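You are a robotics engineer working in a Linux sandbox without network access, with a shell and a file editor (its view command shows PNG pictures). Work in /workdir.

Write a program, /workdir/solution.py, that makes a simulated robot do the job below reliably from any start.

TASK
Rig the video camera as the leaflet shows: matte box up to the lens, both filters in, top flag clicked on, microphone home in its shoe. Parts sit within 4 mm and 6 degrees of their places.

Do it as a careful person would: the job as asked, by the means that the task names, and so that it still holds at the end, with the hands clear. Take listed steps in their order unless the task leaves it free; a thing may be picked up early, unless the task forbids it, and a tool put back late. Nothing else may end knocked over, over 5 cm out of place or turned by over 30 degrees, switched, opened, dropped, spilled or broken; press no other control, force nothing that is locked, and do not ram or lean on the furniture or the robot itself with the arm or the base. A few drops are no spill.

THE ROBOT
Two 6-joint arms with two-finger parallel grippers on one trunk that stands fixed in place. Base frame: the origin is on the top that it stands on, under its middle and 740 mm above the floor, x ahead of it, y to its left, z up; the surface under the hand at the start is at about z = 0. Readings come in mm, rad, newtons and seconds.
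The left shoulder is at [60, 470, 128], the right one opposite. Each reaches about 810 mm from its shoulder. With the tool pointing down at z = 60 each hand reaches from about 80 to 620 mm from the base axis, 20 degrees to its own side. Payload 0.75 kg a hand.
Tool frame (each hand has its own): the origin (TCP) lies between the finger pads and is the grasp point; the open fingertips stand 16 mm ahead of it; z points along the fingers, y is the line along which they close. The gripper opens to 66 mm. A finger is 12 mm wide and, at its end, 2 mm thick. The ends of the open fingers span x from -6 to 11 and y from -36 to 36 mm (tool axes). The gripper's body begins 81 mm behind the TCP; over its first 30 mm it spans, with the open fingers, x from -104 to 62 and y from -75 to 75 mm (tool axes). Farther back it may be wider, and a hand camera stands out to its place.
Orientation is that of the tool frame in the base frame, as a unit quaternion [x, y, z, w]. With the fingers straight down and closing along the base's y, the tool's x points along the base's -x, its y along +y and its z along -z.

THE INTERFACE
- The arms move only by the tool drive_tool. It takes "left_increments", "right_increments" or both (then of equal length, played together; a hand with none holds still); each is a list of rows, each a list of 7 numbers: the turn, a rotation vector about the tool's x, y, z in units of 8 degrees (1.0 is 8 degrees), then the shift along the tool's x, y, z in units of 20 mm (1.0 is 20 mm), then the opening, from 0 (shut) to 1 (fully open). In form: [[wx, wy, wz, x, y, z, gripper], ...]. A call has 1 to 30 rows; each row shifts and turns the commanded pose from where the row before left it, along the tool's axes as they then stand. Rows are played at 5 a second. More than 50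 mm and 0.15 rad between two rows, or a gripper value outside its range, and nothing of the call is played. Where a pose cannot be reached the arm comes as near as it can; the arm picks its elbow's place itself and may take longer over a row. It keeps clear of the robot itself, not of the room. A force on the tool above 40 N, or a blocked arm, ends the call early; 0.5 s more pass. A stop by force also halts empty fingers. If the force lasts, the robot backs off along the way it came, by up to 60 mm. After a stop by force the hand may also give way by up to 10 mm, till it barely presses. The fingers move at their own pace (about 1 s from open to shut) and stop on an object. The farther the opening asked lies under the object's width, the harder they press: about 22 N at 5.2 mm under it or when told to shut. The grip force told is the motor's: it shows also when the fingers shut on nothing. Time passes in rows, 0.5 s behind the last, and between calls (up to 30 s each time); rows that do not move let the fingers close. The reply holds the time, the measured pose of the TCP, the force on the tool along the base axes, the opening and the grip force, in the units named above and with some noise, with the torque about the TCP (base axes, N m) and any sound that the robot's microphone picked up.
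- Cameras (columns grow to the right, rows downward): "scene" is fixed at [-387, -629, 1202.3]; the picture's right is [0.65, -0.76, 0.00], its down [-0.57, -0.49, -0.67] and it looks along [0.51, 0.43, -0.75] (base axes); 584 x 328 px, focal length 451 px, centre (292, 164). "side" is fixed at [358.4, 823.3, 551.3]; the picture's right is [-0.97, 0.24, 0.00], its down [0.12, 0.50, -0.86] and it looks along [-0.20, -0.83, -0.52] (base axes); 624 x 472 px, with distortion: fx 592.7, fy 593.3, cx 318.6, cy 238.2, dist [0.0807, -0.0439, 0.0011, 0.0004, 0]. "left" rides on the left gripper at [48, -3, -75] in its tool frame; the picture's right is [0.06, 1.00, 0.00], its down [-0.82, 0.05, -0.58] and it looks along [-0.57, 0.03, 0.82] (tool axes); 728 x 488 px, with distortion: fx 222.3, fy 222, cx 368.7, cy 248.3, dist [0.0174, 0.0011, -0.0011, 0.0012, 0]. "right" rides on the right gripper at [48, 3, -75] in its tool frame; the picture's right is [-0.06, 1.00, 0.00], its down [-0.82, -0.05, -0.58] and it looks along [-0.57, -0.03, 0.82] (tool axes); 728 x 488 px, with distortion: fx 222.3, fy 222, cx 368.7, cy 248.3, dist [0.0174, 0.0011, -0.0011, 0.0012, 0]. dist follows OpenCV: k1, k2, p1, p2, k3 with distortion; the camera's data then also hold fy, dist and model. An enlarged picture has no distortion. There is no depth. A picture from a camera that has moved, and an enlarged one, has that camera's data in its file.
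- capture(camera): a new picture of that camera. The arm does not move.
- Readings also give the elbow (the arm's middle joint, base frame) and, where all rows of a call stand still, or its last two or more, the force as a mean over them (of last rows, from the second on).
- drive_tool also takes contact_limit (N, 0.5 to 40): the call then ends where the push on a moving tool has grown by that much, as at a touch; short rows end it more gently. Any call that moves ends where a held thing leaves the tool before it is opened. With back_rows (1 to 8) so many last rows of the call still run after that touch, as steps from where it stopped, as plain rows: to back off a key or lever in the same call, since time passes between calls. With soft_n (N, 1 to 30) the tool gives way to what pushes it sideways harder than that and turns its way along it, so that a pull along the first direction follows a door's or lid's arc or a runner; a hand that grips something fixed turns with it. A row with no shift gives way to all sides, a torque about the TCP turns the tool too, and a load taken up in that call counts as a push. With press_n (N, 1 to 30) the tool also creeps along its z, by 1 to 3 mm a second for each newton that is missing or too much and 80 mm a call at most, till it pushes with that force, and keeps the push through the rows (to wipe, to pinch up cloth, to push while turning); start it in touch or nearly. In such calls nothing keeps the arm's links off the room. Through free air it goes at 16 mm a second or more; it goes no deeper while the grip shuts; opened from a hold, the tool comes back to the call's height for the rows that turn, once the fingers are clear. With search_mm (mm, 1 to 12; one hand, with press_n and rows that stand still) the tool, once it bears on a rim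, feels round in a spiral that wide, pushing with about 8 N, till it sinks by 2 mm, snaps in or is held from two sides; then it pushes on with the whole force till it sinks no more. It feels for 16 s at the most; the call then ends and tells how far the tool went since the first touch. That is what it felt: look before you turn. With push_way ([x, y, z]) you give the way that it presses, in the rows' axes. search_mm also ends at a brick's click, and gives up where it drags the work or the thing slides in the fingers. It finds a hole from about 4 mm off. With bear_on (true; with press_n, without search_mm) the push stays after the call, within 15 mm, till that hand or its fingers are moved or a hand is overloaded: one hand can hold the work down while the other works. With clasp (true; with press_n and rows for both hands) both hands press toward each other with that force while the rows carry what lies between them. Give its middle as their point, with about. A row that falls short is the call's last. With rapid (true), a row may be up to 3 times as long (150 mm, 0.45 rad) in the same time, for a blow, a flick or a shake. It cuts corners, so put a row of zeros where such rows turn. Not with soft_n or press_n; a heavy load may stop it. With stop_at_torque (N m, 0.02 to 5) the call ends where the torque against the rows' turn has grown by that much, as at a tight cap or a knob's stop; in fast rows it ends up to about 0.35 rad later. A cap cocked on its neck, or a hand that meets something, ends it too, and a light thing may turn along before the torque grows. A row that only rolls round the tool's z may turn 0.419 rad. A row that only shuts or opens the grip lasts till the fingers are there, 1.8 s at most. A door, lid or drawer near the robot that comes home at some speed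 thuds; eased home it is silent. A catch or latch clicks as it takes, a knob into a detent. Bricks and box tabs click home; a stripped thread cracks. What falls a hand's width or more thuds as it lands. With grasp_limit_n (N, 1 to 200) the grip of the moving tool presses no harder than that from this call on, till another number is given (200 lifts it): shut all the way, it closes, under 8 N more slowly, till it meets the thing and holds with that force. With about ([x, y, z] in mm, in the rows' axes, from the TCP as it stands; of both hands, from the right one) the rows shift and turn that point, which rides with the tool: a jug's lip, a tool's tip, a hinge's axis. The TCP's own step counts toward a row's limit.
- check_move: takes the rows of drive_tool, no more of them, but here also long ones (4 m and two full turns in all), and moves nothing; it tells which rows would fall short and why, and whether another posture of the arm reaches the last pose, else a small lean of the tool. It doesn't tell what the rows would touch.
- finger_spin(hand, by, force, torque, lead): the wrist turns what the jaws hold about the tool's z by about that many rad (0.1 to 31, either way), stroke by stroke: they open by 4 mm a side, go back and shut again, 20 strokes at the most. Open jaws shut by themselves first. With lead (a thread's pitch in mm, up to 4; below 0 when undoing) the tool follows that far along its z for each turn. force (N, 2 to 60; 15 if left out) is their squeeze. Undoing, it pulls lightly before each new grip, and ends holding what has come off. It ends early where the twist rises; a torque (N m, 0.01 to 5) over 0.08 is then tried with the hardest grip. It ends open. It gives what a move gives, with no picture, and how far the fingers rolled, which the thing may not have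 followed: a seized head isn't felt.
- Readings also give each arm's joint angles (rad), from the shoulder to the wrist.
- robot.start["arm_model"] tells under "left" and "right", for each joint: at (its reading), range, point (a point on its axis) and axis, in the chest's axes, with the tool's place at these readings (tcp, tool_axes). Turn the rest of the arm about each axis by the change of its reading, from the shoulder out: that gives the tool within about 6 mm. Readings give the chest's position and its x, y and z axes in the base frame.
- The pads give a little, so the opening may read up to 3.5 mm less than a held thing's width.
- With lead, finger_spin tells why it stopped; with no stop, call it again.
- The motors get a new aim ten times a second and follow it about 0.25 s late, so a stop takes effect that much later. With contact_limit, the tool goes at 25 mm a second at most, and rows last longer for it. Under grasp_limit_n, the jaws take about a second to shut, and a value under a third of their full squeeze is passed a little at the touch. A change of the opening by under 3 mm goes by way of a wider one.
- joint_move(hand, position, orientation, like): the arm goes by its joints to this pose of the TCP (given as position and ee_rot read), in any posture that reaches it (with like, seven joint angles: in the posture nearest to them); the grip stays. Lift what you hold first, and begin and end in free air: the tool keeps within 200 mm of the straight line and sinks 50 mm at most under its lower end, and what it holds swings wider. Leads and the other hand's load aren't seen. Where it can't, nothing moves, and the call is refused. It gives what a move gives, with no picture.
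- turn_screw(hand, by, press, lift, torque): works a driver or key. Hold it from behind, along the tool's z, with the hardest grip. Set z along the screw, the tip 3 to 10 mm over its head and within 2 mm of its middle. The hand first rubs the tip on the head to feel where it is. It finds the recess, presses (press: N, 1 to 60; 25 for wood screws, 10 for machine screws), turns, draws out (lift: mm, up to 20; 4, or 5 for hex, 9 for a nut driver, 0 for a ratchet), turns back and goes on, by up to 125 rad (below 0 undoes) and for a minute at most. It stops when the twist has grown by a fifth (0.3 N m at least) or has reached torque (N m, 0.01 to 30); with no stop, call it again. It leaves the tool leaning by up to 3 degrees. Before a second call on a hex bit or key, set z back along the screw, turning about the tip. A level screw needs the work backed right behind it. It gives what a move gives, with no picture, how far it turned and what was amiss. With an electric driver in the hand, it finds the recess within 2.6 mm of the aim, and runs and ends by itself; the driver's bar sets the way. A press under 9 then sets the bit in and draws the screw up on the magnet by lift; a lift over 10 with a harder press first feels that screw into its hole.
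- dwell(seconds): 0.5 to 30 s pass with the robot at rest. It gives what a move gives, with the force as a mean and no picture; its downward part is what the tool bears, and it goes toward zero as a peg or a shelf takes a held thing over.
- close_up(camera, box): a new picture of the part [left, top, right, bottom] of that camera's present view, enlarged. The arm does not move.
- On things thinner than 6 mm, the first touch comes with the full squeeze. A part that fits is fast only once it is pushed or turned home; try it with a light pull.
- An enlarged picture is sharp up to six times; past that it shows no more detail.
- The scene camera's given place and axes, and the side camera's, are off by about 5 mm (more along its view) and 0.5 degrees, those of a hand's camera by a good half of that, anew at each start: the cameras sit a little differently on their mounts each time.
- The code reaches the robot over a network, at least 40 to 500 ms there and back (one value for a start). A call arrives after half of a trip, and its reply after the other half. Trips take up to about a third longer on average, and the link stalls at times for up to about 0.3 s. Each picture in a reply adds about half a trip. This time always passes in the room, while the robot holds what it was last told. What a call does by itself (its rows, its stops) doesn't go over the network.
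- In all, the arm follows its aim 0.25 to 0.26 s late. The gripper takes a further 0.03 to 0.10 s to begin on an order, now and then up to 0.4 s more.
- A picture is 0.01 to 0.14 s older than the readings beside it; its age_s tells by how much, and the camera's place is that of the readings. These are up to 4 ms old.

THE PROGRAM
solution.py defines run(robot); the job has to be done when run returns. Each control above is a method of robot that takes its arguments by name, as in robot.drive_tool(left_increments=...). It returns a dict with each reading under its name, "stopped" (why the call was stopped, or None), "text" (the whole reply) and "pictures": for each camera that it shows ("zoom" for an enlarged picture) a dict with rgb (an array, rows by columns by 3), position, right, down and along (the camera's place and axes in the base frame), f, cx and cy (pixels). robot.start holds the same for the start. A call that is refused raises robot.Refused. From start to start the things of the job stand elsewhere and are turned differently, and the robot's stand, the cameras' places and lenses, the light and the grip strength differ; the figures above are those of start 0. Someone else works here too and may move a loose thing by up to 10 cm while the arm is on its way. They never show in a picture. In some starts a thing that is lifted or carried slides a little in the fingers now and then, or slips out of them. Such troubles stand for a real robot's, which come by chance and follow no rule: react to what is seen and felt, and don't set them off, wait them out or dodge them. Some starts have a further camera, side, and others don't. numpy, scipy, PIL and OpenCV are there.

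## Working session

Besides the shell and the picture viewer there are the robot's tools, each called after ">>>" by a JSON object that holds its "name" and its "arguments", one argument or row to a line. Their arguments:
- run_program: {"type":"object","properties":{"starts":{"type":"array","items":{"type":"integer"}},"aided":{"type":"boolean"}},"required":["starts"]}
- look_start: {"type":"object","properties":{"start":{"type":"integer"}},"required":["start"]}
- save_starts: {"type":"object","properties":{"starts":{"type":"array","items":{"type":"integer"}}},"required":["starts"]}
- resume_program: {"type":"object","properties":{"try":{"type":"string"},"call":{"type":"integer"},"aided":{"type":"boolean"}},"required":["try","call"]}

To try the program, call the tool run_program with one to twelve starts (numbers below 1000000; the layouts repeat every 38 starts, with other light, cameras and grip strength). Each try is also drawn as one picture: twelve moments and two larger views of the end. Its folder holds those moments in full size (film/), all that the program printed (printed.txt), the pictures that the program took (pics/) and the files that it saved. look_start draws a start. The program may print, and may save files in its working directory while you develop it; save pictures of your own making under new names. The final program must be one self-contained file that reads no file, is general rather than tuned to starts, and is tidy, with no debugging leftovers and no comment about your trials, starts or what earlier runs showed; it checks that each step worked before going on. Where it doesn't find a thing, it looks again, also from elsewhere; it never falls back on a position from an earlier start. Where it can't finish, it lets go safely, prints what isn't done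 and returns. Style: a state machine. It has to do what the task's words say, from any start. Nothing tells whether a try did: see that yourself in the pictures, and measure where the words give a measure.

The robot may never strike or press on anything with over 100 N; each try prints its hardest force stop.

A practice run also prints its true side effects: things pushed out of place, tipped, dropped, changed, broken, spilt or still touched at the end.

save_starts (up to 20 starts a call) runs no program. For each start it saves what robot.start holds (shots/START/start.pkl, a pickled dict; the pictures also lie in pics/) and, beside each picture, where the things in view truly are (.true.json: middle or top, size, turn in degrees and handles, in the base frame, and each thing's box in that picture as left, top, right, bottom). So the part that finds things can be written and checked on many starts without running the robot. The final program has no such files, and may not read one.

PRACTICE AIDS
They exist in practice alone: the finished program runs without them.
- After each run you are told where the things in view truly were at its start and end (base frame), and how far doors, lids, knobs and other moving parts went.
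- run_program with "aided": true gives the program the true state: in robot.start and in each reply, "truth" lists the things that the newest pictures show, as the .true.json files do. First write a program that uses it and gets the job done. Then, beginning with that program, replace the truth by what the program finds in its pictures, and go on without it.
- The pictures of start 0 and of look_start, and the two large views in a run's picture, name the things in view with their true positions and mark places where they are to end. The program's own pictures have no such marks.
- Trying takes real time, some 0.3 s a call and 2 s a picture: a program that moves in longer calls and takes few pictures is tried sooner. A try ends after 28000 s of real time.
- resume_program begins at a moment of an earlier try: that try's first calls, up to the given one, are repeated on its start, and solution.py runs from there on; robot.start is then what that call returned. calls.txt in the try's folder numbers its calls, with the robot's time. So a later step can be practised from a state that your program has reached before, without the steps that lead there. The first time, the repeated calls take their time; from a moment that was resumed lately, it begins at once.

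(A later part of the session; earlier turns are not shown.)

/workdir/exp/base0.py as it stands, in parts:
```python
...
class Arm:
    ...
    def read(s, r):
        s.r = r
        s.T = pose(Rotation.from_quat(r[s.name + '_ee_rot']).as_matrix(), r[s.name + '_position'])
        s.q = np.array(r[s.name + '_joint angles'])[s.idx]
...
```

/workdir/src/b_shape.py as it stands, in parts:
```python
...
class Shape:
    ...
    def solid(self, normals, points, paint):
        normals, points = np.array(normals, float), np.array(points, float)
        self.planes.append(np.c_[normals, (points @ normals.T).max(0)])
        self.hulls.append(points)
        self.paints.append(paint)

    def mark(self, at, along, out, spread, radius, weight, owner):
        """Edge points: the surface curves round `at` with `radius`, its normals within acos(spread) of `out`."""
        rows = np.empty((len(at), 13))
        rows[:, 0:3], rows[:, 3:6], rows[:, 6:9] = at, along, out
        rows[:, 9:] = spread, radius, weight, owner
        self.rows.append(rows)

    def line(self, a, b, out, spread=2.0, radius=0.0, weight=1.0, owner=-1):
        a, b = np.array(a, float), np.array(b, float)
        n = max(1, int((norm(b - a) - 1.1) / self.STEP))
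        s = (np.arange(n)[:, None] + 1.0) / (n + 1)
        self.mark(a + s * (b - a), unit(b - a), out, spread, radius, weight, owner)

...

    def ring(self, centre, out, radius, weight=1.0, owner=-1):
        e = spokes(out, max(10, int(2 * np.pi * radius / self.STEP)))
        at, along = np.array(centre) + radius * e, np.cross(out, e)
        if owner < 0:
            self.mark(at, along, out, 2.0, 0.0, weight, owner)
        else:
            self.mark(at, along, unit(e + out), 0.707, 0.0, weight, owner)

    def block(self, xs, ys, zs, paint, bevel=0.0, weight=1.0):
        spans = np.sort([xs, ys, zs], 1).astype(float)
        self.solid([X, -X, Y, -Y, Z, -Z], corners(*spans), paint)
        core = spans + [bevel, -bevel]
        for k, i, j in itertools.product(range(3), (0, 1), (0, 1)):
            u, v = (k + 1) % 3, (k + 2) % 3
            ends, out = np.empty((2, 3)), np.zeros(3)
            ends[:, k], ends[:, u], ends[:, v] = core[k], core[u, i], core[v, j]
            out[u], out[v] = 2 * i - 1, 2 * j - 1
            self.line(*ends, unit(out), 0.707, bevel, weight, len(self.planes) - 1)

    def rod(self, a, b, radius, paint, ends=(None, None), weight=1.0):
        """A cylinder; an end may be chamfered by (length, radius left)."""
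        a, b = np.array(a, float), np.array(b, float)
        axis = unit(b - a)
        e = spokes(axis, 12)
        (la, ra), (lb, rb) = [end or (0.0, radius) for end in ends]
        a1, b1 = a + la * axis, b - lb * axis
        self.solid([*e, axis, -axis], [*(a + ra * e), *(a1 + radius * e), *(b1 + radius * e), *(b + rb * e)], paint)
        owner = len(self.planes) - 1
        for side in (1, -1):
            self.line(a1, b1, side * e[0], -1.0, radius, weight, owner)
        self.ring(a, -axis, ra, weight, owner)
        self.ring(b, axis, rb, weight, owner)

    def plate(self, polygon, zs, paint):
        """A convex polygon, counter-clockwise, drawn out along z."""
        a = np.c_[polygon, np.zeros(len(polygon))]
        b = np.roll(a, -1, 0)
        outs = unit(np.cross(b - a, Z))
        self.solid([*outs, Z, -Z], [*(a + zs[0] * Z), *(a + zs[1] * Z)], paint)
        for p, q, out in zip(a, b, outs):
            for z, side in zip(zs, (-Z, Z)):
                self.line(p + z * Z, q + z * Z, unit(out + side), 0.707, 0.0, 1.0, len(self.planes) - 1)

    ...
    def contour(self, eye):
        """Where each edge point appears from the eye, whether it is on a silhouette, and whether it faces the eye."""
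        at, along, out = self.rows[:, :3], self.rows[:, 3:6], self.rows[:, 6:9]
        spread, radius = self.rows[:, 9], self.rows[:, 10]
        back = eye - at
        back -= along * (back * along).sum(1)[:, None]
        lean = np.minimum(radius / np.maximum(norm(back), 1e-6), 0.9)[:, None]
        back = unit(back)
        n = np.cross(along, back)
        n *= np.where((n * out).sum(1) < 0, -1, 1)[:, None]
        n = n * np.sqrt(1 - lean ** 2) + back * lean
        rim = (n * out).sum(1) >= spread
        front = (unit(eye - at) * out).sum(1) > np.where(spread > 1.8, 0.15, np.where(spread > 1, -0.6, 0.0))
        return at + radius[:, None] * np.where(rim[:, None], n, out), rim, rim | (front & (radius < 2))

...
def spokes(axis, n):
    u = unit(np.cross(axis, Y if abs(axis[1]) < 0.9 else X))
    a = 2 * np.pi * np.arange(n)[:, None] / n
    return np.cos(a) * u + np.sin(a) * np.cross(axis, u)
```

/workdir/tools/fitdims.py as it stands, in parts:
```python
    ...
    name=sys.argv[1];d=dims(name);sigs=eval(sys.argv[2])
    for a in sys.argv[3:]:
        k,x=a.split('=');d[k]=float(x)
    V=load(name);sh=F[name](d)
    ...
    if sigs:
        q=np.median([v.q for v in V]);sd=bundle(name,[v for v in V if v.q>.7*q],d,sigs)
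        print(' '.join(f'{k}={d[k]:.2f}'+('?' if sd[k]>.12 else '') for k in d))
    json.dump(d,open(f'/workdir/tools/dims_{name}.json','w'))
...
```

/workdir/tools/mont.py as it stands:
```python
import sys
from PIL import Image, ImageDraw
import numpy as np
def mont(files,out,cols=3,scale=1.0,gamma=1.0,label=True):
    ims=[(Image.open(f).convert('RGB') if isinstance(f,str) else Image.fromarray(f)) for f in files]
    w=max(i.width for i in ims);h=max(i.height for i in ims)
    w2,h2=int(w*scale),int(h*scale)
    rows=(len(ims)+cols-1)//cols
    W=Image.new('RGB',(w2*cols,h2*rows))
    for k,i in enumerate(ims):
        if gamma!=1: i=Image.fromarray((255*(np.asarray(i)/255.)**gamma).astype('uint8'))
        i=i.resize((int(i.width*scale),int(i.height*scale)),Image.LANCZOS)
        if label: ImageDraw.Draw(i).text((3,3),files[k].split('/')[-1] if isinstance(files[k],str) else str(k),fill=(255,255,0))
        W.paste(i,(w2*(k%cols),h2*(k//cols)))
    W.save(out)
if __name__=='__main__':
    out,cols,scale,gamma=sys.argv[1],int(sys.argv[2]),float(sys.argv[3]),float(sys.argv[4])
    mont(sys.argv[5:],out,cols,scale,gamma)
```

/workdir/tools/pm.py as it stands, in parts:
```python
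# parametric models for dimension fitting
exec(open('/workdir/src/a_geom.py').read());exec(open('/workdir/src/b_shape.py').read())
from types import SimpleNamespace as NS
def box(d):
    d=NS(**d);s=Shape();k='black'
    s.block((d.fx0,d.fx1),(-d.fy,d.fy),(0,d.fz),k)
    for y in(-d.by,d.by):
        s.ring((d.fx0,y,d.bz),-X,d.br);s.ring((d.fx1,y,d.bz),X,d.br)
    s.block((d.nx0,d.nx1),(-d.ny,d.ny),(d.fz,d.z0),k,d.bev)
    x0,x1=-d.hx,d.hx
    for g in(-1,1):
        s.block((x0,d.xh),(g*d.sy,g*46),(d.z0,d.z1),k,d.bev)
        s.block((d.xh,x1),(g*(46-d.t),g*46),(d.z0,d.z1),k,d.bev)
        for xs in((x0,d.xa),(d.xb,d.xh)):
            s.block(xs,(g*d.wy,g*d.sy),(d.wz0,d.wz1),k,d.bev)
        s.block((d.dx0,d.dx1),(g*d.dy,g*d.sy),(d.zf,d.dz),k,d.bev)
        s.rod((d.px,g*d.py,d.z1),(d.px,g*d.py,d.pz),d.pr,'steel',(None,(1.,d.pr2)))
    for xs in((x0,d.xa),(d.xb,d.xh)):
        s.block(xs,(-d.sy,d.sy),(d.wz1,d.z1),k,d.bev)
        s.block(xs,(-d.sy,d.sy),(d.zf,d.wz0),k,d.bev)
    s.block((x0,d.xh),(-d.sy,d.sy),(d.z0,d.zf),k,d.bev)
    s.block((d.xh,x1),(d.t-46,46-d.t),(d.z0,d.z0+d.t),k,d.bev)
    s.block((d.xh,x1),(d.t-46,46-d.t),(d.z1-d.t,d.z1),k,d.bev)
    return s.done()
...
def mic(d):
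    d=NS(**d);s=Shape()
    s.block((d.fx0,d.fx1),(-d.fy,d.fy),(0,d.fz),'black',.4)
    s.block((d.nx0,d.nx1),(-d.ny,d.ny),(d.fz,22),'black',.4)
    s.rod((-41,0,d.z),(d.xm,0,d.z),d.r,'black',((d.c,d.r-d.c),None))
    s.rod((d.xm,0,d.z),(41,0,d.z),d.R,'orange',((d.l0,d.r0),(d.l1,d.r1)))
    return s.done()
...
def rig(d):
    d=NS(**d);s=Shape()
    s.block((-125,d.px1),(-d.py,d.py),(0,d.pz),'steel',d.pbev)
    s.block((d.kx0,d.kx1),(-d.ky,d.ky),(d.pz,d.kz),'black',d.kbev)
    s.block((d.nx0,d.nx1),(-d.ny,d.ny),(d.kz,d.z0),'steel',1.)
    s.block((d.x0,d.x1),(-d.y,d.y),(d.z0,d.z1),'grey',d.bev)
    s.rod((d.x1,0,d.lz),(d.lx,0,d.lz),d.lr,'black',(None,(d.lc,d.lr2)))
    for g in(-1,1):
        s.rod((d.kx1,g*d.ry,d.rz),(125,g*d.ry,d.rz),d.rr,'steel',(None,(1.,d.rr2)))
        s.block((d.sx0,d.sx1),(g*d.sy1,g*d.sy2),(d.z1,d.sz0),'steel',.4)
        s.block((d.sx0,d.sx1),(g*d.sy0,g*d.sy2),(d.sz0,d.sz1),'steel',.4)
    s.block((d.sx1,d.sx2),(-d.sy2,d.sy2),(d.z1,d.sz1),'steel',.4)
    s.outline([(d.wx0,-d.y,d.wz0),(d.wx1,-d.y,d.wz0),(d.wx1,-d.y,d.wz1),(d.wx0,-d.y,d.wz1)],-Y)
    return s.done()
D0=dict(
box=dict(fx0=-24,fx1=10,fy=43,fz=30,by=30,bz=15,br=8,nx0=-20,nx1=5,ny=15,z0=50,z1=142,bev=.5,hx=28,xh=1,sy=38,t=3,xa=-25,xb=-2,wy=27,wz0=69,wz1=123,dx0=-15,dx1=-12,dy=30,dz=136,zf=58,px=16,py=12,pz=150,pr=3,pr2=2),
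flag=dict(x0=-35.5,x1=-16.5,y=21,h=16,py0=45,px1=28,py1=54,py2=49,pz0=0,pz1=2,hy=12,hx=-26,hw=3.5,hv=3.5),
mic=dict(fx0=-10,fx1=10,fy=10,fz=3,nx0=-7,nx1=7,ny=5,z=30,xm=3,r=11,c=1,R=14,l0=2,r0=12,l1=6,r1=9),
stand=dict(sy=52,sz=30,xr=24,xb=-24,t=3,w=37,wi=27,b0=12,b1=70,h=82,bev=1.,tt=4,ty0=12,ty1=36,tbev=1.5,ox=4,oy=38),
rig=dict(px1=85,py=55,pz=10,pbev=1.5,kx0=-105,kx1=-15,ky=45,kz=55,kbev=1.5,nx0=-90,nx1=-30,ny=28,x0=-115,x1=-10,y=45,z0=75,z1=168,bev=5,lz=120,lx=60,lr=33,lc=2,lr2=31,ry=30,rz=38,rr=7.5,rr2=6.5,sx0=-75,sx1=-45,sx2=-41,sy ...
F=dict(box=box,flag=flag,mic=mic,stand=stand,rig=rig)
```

View /workdir/view/a.png

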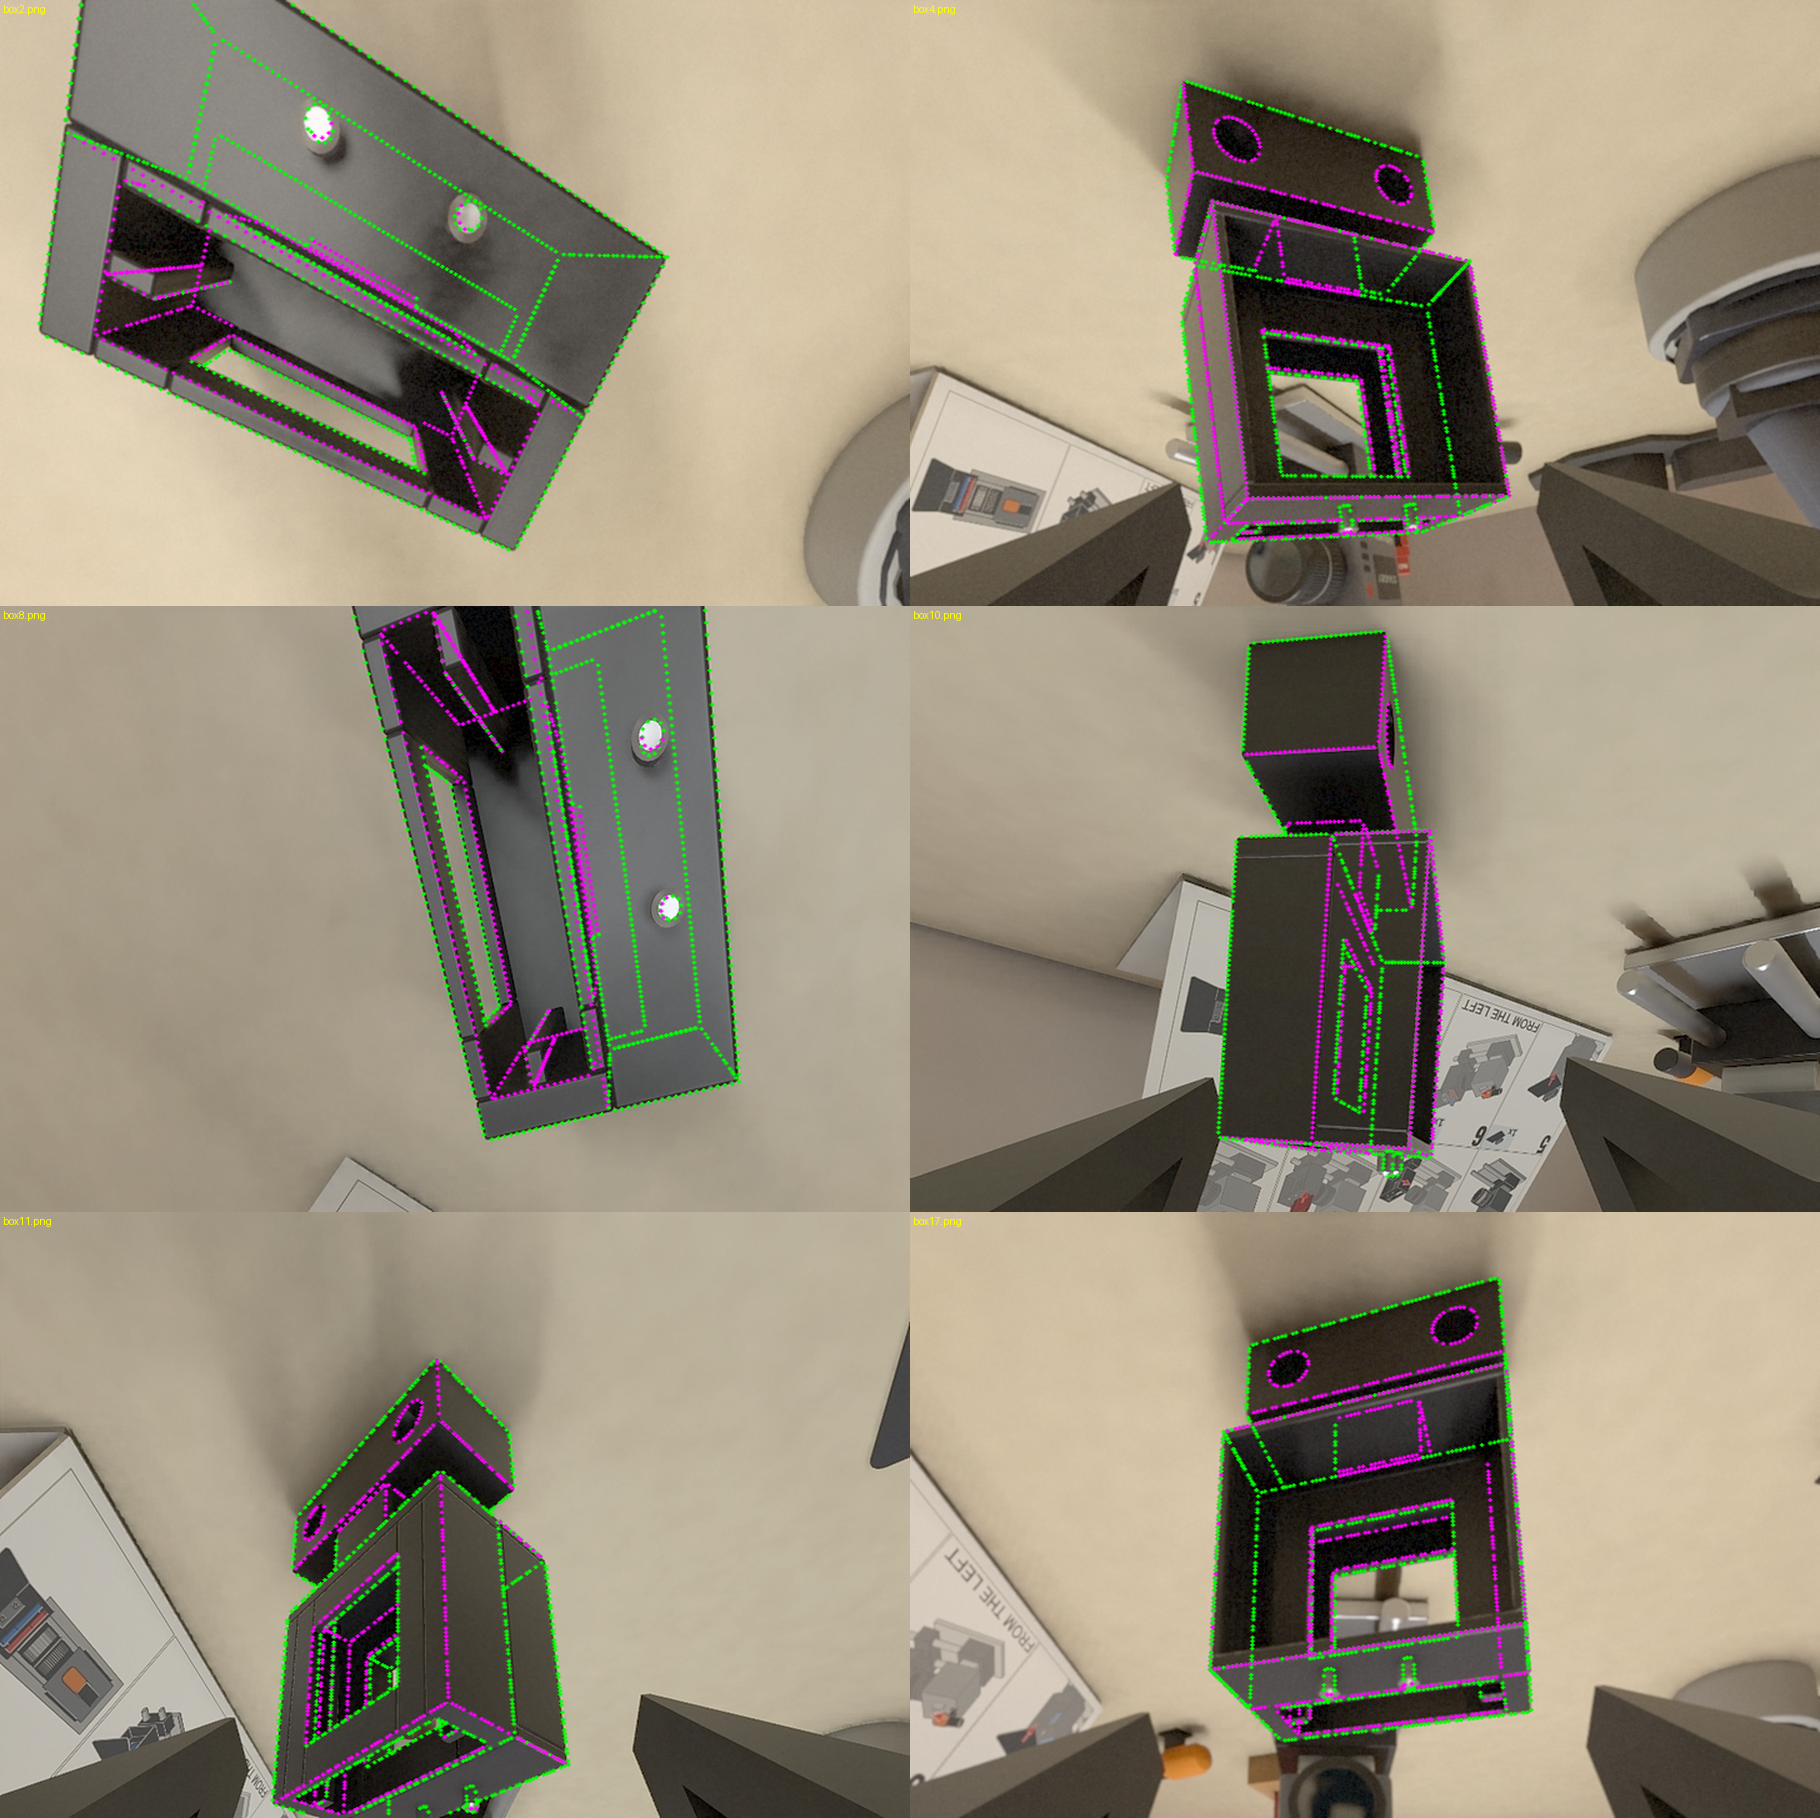

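```bash
cd /workdir && export OMP_NUM_THREADS=1 OPENBLAS_NUM_THREADS=1 && python3 - <<'E'
s=open('tools/fitdims.py').read()
s=s.replace("""    for a in sys.argv[3:]:
        k,x=a.split('=');d[k]=float(x)""","""    fixed=[]
    for a in sys.argv[3:]:
        k,x=a.split('=')
        if k[-1]==':': k=k[:-1];fixed.append(k)
        d[k]=float(x)""").replace("],d,sigs)\n","],d,sigs,fixed)\n").replace("sd[k]>.12","sd.get(k,0)>.12")
open('tools/fitdims.py','w').write(s)
s=open('tools/pm.py').read()
s=s.replace("(d.z1-d.t,d.z1)","(d.z1-d.tt,d.z1)").replace("sy=38,t=3,","sy=38,t=3,tt=4,")
s=s.replace("(-d.sy2,d.sy2),(d.z1,d.sz1)","(-d.sy2,d.sy2),(d.z1,d.sz1)")
open('tools/pm.py','w').write(s)
E
(python3 tools/fitdims.py box "[.6]*4+[.3]*6" t=2.5 tt=4 bev:=.6 xh=1 xa=-25 xb=-2 dx0=-15.5 dx1=-11.5 dz=137 z0=56 z1=142 pz=150 pr=3 pr2=2 wz0=76 wz1=126 wy=25 zf=60 nx0=-24 nx1=0 fx0=-28 fx1=12;
python3 tools/fitdims.py flag "[.5]*4+[.3]*4" pz0:=0 pz1=2 h=16; python3 tools/fitdims.py mic "[1]*3+[.5]*4+[.3]*4" fz=3 fx0=-9 fx1=11 nx0=-6 nx1=8 xm=2 ) &
python3 tools/fitdims.py rig "[1]*3+[.5]*4+[.3]*4" py:=55 ry:=30 rr=7.5 pz=10 pbev=1 z1=168 sz0=172 sz1=175 sx0=-80 sx1=-51 sx2=-48 y=40 z0=78 lz=121 lr=30 lr2=28 lx=56 px1=76 > view/rig.txt; wait; cat view/rig.txt
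python3 tools/mont.py view/a.png 2 1.2 1 view/rig{0,2,3,5,13,12}.png
```

```text
fx0=-27.86 fx1=11.77 fy=45.98 fz=31.74 by=30.14 bz=15.79 br=7.70 nx0=-25.89 nx1=-0.58? ny=15.58 z0=54.70 z1=142.29 bev=0.60 hx=27.97 xh=1.29 sy=37.59 t=3.14 tt=5.34 xa=-24.20 xb=-2.03 wy=25.09 wz0=76.03 wz1=126.34 dx0=-15.45 dx1=-11.07 dy=30.24 dz=135.89 zf=60.94 px=17.11 py=12.03 pz=150.00? pr=2.83 pr2=2.00?
0(6:0)=0.82 1(6:5)=0.76 2(6:10)=0.87 3(6:11)=0.82 4(6:12)=0.80 5(6:13)=0.82 6(8:0)=0.87 7(8:5)=0.84 8(8:10)=0.86 9(8:11)=0.81 10(8:12)=0.83 11(8:13)=0.85 12(27:0)=0.80 13(27:5)=0.78 14(27:10)=0.86 15(27:11)=0.81 16(27:12)=0.81 17(27:13)=0.75
x0=-35.86 x1=-17.80 y=21.04 h=15.68 py0=46.32 px1=27.81? py1=54.94 py2=49.00? pz0=0.00 pz1=1.46 hy=12.13 hx=-26.87 hw=3.46 hv=3.44
0(6:1)=0.95 1(6:6)=0.91 2(6:14)=0.95 3(6:15)=0.95 4(6:16)=0.98 5(6:17)=0.92 6(8:1)=0.92 7(8:6)=0.80 8(8:14)=0.94 9(8:15)=0.94 10(8:16)=0.90 11(8:17)=0.98 12(27:1)=0.94 13(27:6)=0.96
fx0=-8.04? fx1=12.60? fy=10.73 fz=0.34 nx0=-6.13? nx1=8.03? ny=4.57 z=29.72 xm=-0.23? r=11.32 c=1.00? R=13.81 l0=2.00? r0=11.39 l1=6.00? r1=9.00?
0(6:4)=0.70 1(6:9)=0.78 2(6:31)=0.98 3(6:32)=0.75 4(6:33)=0.81 5(8:4)=0.94 6(8:9)=0.67 7(8:32)=0.91 8(27:4)=0.90 9(27:9)=0.26 10(27:31)=0.80
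px1=73.94 py=55.00 pz=10.76 pbev=1.32 kx0=-107.10 kx1=-26.47 ky=45.56 kz=53.89 kbev=3.85? nx0=-91.05? nx1=-41.82 ny=27.95 x0=-116.54 x1=-16.46 y=39.87 z0=77.46 z1=165.83 bev=4.52 lz=120.73 lx=56.00? lr=29.36 lc=2.00? lr2=28.00? ry=30.00 rz=35.02 rr=7.51 rr2=6.50? sx0=-81.18 sx1=-53.62 sx2=-49.70 sy0=7.08 sy1=10.77 sy2=13.17 sz0=169.82 sz1=172.85 wx0=-108.79 wx1=-48.37 wz0=110.87 wz1=153.39
0(6:2)=0.83 1(6:7)=0.75 2(6:18)=0.85 3(6:19)=0.86 4(6:20)=0.85 5(6:21)=0.85 6(6:22)=0.88 7(6:23)=0.91 8(6:24)=0.84 9(6:25)=0.82 10(6:26)=0.81 11(8:2)=0.84 12(8:7)=0.86 13(8:18)=0.87 14(8:19)=0.87 15(8:20)=0.84 16(8:21)=0.88 17(8:22)=0.87 18(8:23)=0.86 19(8:24)=0.87 20(8:25)=0.84 21(8:26)=0.83 22(8:27)=0.80 23(27:2)=0.79 24(27:7)=0.75 25(27:18)=0.82 26(27:19)=0.76 27(27:20)=0.73 28(27:21)=0.88 29(27:22)=0.84 30(27:23)=0.82 31(27:24)=0.87 32(27:25)=0.87 33(27:26)=0.83
```

View /workdir/view/a.png

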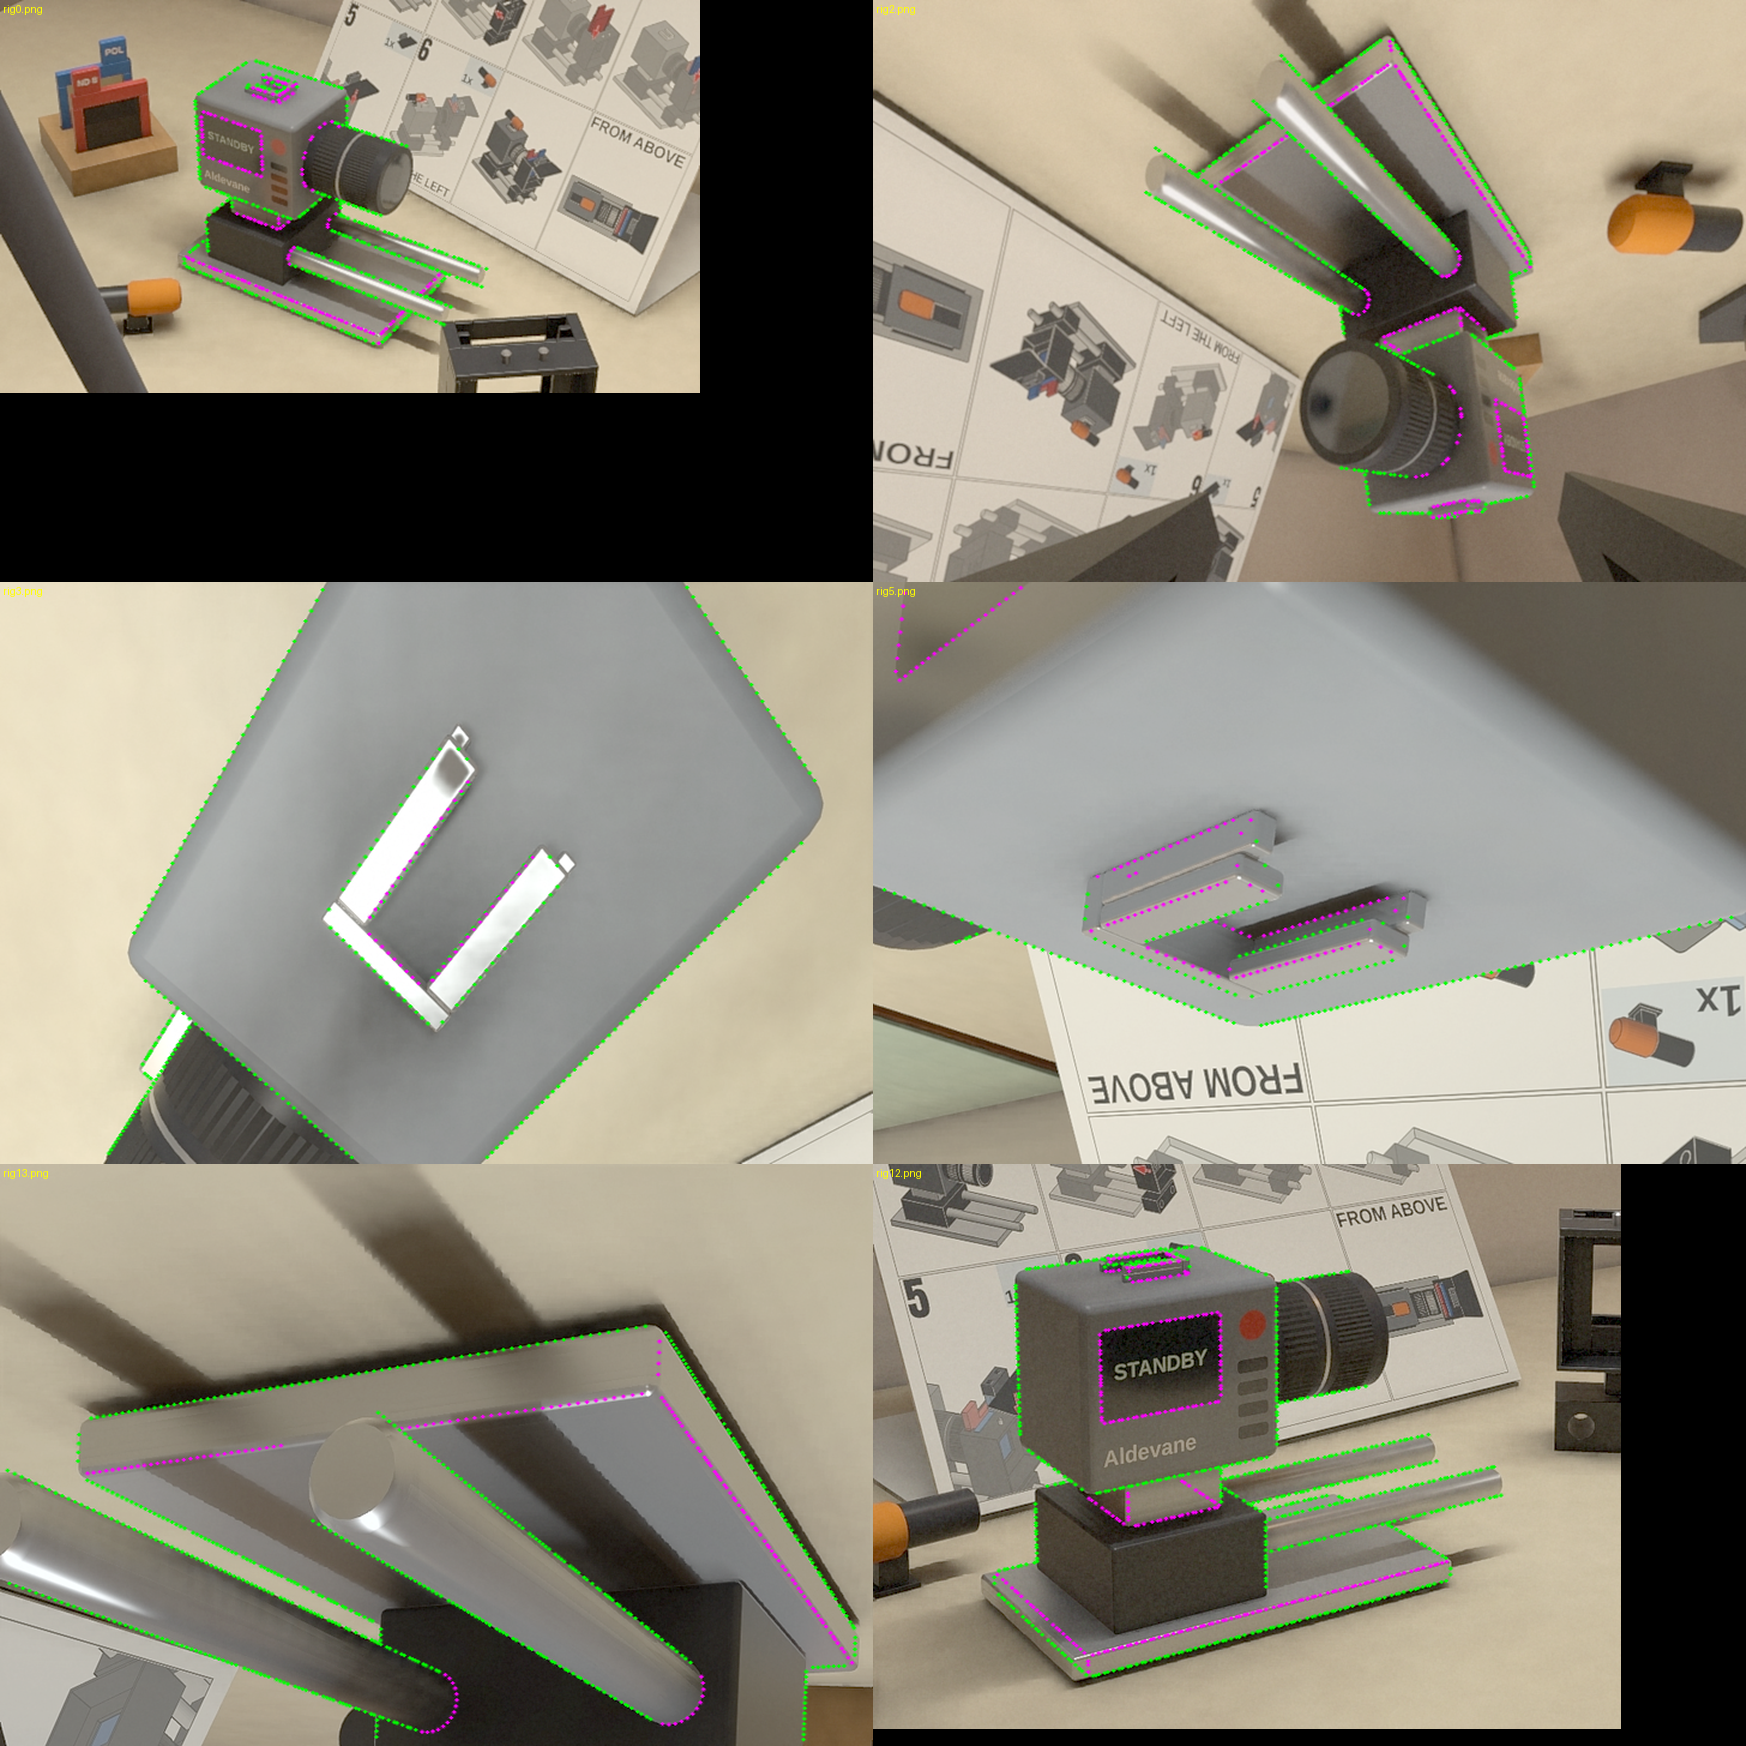

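```bash
cd /workdir && export OMP_NUM_THREADS=1 OPENBLAS_NUM_THREADS=1 && python3 - <<'E'
s=open('src/b_shape.py').read()
a=s.index("    def ring(");b=s.index("    def block(")
s=s[:a]+'''    def ring(self, centre, axis, radius, lean=0.0, spread=2.0, weight=1.0, owner=-1):
        """A circle; the surface's normal there leans outward from the axis by `lean`."""
        e = spokes(axis, max(10, int(2 * np.pi * radius / self.STEP)))
        out = np.cos(lean) * axis + np.sin(lean) * e
        self.mark(np.array(centre) + radius * e, np.cross(axis, e), out, spread, 0.0, weight, owner)

'''+s[b:]
a=s.index("    def rod(");b=s.index("    def plate(")
s=s[:a]+'''    def turned(self, origin, axis, profile, paint, weight=1.0):
        """A convex turned part; the profile lists (place along the axis, radius)."""
        origin, e = np.array(origin, float), spokes(axis, 12)
        self.solid([*e, axis, -axis], np.vstack([origin + s * axis + r * e for s, r in profile]), paint)
        owner, leans = len(self.planes) - 1, [np.pi]
        for (s0, r0), (s1, r1) in zip(profile, profile[1:]):
            leans.append(np.arctan2(s1 - s0, r0 - r1))
            for side in (1, -1) if r0 == r1 else ():
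                self.line(origin + s0 * axis, origin + s1 * axis, side * e[0], -1.0, r0, weight, owner)
        for (s, r), a, b in zip(profile, leans, leans[1:] + [0.0]):
            self.ring(origin + s * axis, axis, r, (a + b) / 2, np.cos((a - b) / 2), weight, owner)

'''+s[b:]
s=s.replace("rim | (front & (radius < 2))","rim | (front & (radius < 2) & (abs(spread - 0.97) > 0.035))")
open('src/b_shape.py','w').write(s)
s=open('tools/pm.py').read()
s=s.replace("s.rod((d.px,g*d.py,d.z1),(d.px,g*d.py,d.pz),d.pr,'steel',(None,(1.,d.pr2)))","s.turned((d.px,g*d.py,0),Z,[(d.z1,d.pr),(d.pz-d.pc,d.pr),(d.pz,d.pr2)],'steel')").replace("pz=150,","pz=150,pc=2,")
s=s.replace("s.rod((-41,0,d.z),(d.xm,0,d.z),d.r,'black',((d.c,d.r-d.c),None))","s.turned((0,0,d.z),X,[(-41,d.rc),(d.c-41,d.r),(d.xm,d.r)],'black')").replace("r=11,c=1,","r=11,c=1,rc=10,")
s=s.replace("s.rod((d.xm,0,d.z),(41,0,d.z),d.R,'orange',((d.l0,d.r0),(d.l1,d.r1)))","s.turned((0,0,d.z),X,[(d.xm,d.r0),(d.xm+d.l0,d.R),(41-d.l1,d.R),(41,d.r1)],'orange')")
s=s.replace("s.rod((d.x1,0,d.lz),(d.lx,0,d.lz),d.lr,'black',(None,(d.lc,d.lr2)))","""s.turned((0,0,d.lz),X,[(d.x1,d.lr),(d.lx-d.lc,d.lr),(d.lx,d.lr2)],'black')
    for x in(d.wr0,d.wr1): s.ring((x,0,d.lz),X,d.lr,np.pi/2,owner=len(s.planes)-1)
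    s.ring((d.lx,0,d.lz),X,d.gr)
    s.ring((d.bx,-d.y,d.bz),-Y,d.br)""").replace("wz1=155)","wz1=155,wr0=17,wr1=19.5,gr=24,bx=-31,bz=148,br=7,rc=4)")
s=s.replace("s.rod((d.kx1,g*d.ry,d.rz),(125,g*d.ry,d.rz),d.rr,'steel',(None,(1.,d.rr2)))","s.turned((0,g*d.ry,d.rz),X,[(d.kx1,d.rr),(125-d.rc,d.rr),(125,d.rr2)],'steel')")
s=s.replace("s.block((d.sx0,d.sx1),(g*d.sy1,g*d.sy2),(d.z1,d.sz0)","s.block((d.sxw,d.sx1),(g*d.sy1,g*d.sy2),(d.z1,d.sz0)").replace("sx0=-75,","sx0=-75,sxw=-85,")
open('tools/pm.py','w').write(s)
E
(python3 tools/fitdims.py box "[.5]*3+[.3]*5" bev:=.6 ; python3 tools/fitdims.py mic "[1]*3+[.5]*4+[.3]*4" fz:=3 fx0=-7 fx1=13 nx0=-4 nx1=10 xm=2 fy=10 ) &
python3 tools/fitdims.py rig "[1.5]*3+[1]*3+[.5]*4+[.3]*4" py:=55 ry:=30 rr2=5.5 lx=53 lr2=27 sx0=-82 sx1=-55 sx2=-52 sz1=173.5 > view/rig.txt; wait; cat view/rig.txt
python3 tools/mont.py view/a.png 3 .85 1 view/mic{0,2,3,4,6,7,10}.png view/box2.png view/box10.png
```

```text
fx0=-27.85 fx1=11.81 fy=45.96 fz=31.74 by=30.14 bz=15.79 br=7.71 nx0=-25.88 nx1=-0.58? ny=15.58 z0=54.69 z1=142.26 bev=0.60 hx=27.98 xh=1.32 sy=37.59 t=3.14 tt=5.32 xa=-24.20 xb=-2.03 wy=25.09 wz0=76.00 wz1=126.33 dx0=-15.45 dx1=-11.05 dy=30.25 dz=135.91 zf=60.90 px=17.05 py=12.05 pz=150.40 pc=1.11? pr=2.91 pr2=1.86
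0(6:0)=0.82 1(6:5)=0.76 2(6:10)=0.85 3(6:11)=0.82 4(6:12)=0.80 5(6:13)=0.82 6(8:0)=0.87 7(8:5)=0.84 8(8:10)=0.84 9(8:11)=0.82 10(8:12)=0.82 11(8:13)=0.85 12(27:0)=0.80 13(27:5)=0.78 14(27:10)=0.84 15(27:11)=0.80 16(27:12)=0.81 17(27:13)=0.75
fx0=-7.03 fx1=13.50 fy=10.05 fz=3.00 nx0=-2.80 nx1=13.03 ny=5.93 z=30.46 xm=0.01 r=11.66 c=1.03 rc=10.32 R=14.21 l0=2.98 r0=11.93 l1=6.48 r1=10.99
0(6:4)=0.66 1(6:9)=0.88 2(6:31)=0.88 3(6:32)=0.90 4(6:33)=0.93 5(8:4)=0.95 6(8:9)=0.85 7(8:32)=0.97 8(27:4)=0.91 9(27:9)=0.32 10(27:31)=0.88
px1=73.67 py=55.00 pz=10.67 pbev=1.27 kx0=-107.18 kx1=-26.69 ky=45.59 kz=53.78 kbev=3.87 nx0=-91.33? nx1=-42.01 ny=27.99 x0=-116.84 x1=-16.48 y=40.02 z0=77.14 z1=165.68 bev=5.04 lz=120.46 lx=53.16 lr=29.27 lc=1.33 lr2=26.82 ry=30.00 rz=34.93 rr=7.52 rr2=1.82 sx0=-81.47 sxw=-83.55 sx1=-53.54 sx2=-53.42 sy0=7.07 sy1=10.52 sy2=13.22 sz0=169.55 sz1=172.57 wx0=-108.87 wx1=-48.45 wz0=110.76 wz1=153.19 wr0=18.19 wr1=18.20 gr=23.02 bx=-31.40 bz=144.55 br=6.97 rc=8.13
0(6:2)=0.81 1(6:7)=0.77 2(6:18)=0.82 3(6:19)=0.87 4(6:20)=0.90 5(6:21)=0.87 6(6:22)=0.91 7(6:23)=0.89 8(6:24)=0.87 9(6:25)=0.83 10(6:26)=0.81 11(8:2)=0.84 12(8:7)=0.88 13(8:18)=0.88 14(8:19)=0.85 15(8:20)=0.83 16(8:21)=0.91 17(8:22)=0.88 18(8:23)=0.89 19(8:24)=0.87 20(8:25)=0.85 21(8:26)=0.84 22(8:27)=0.81 23(27:2)=0.80 24(27:7)=0.75 25(27:18)=0.81 26(27:19)=0.77 27(27:20)=0.71 28(27:21)=0.84 29(27:22)=0.87 30(27:23)=0.83 31(27:24)=0.91 32(27:25)=0.88 33(27:26)=0.83
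```

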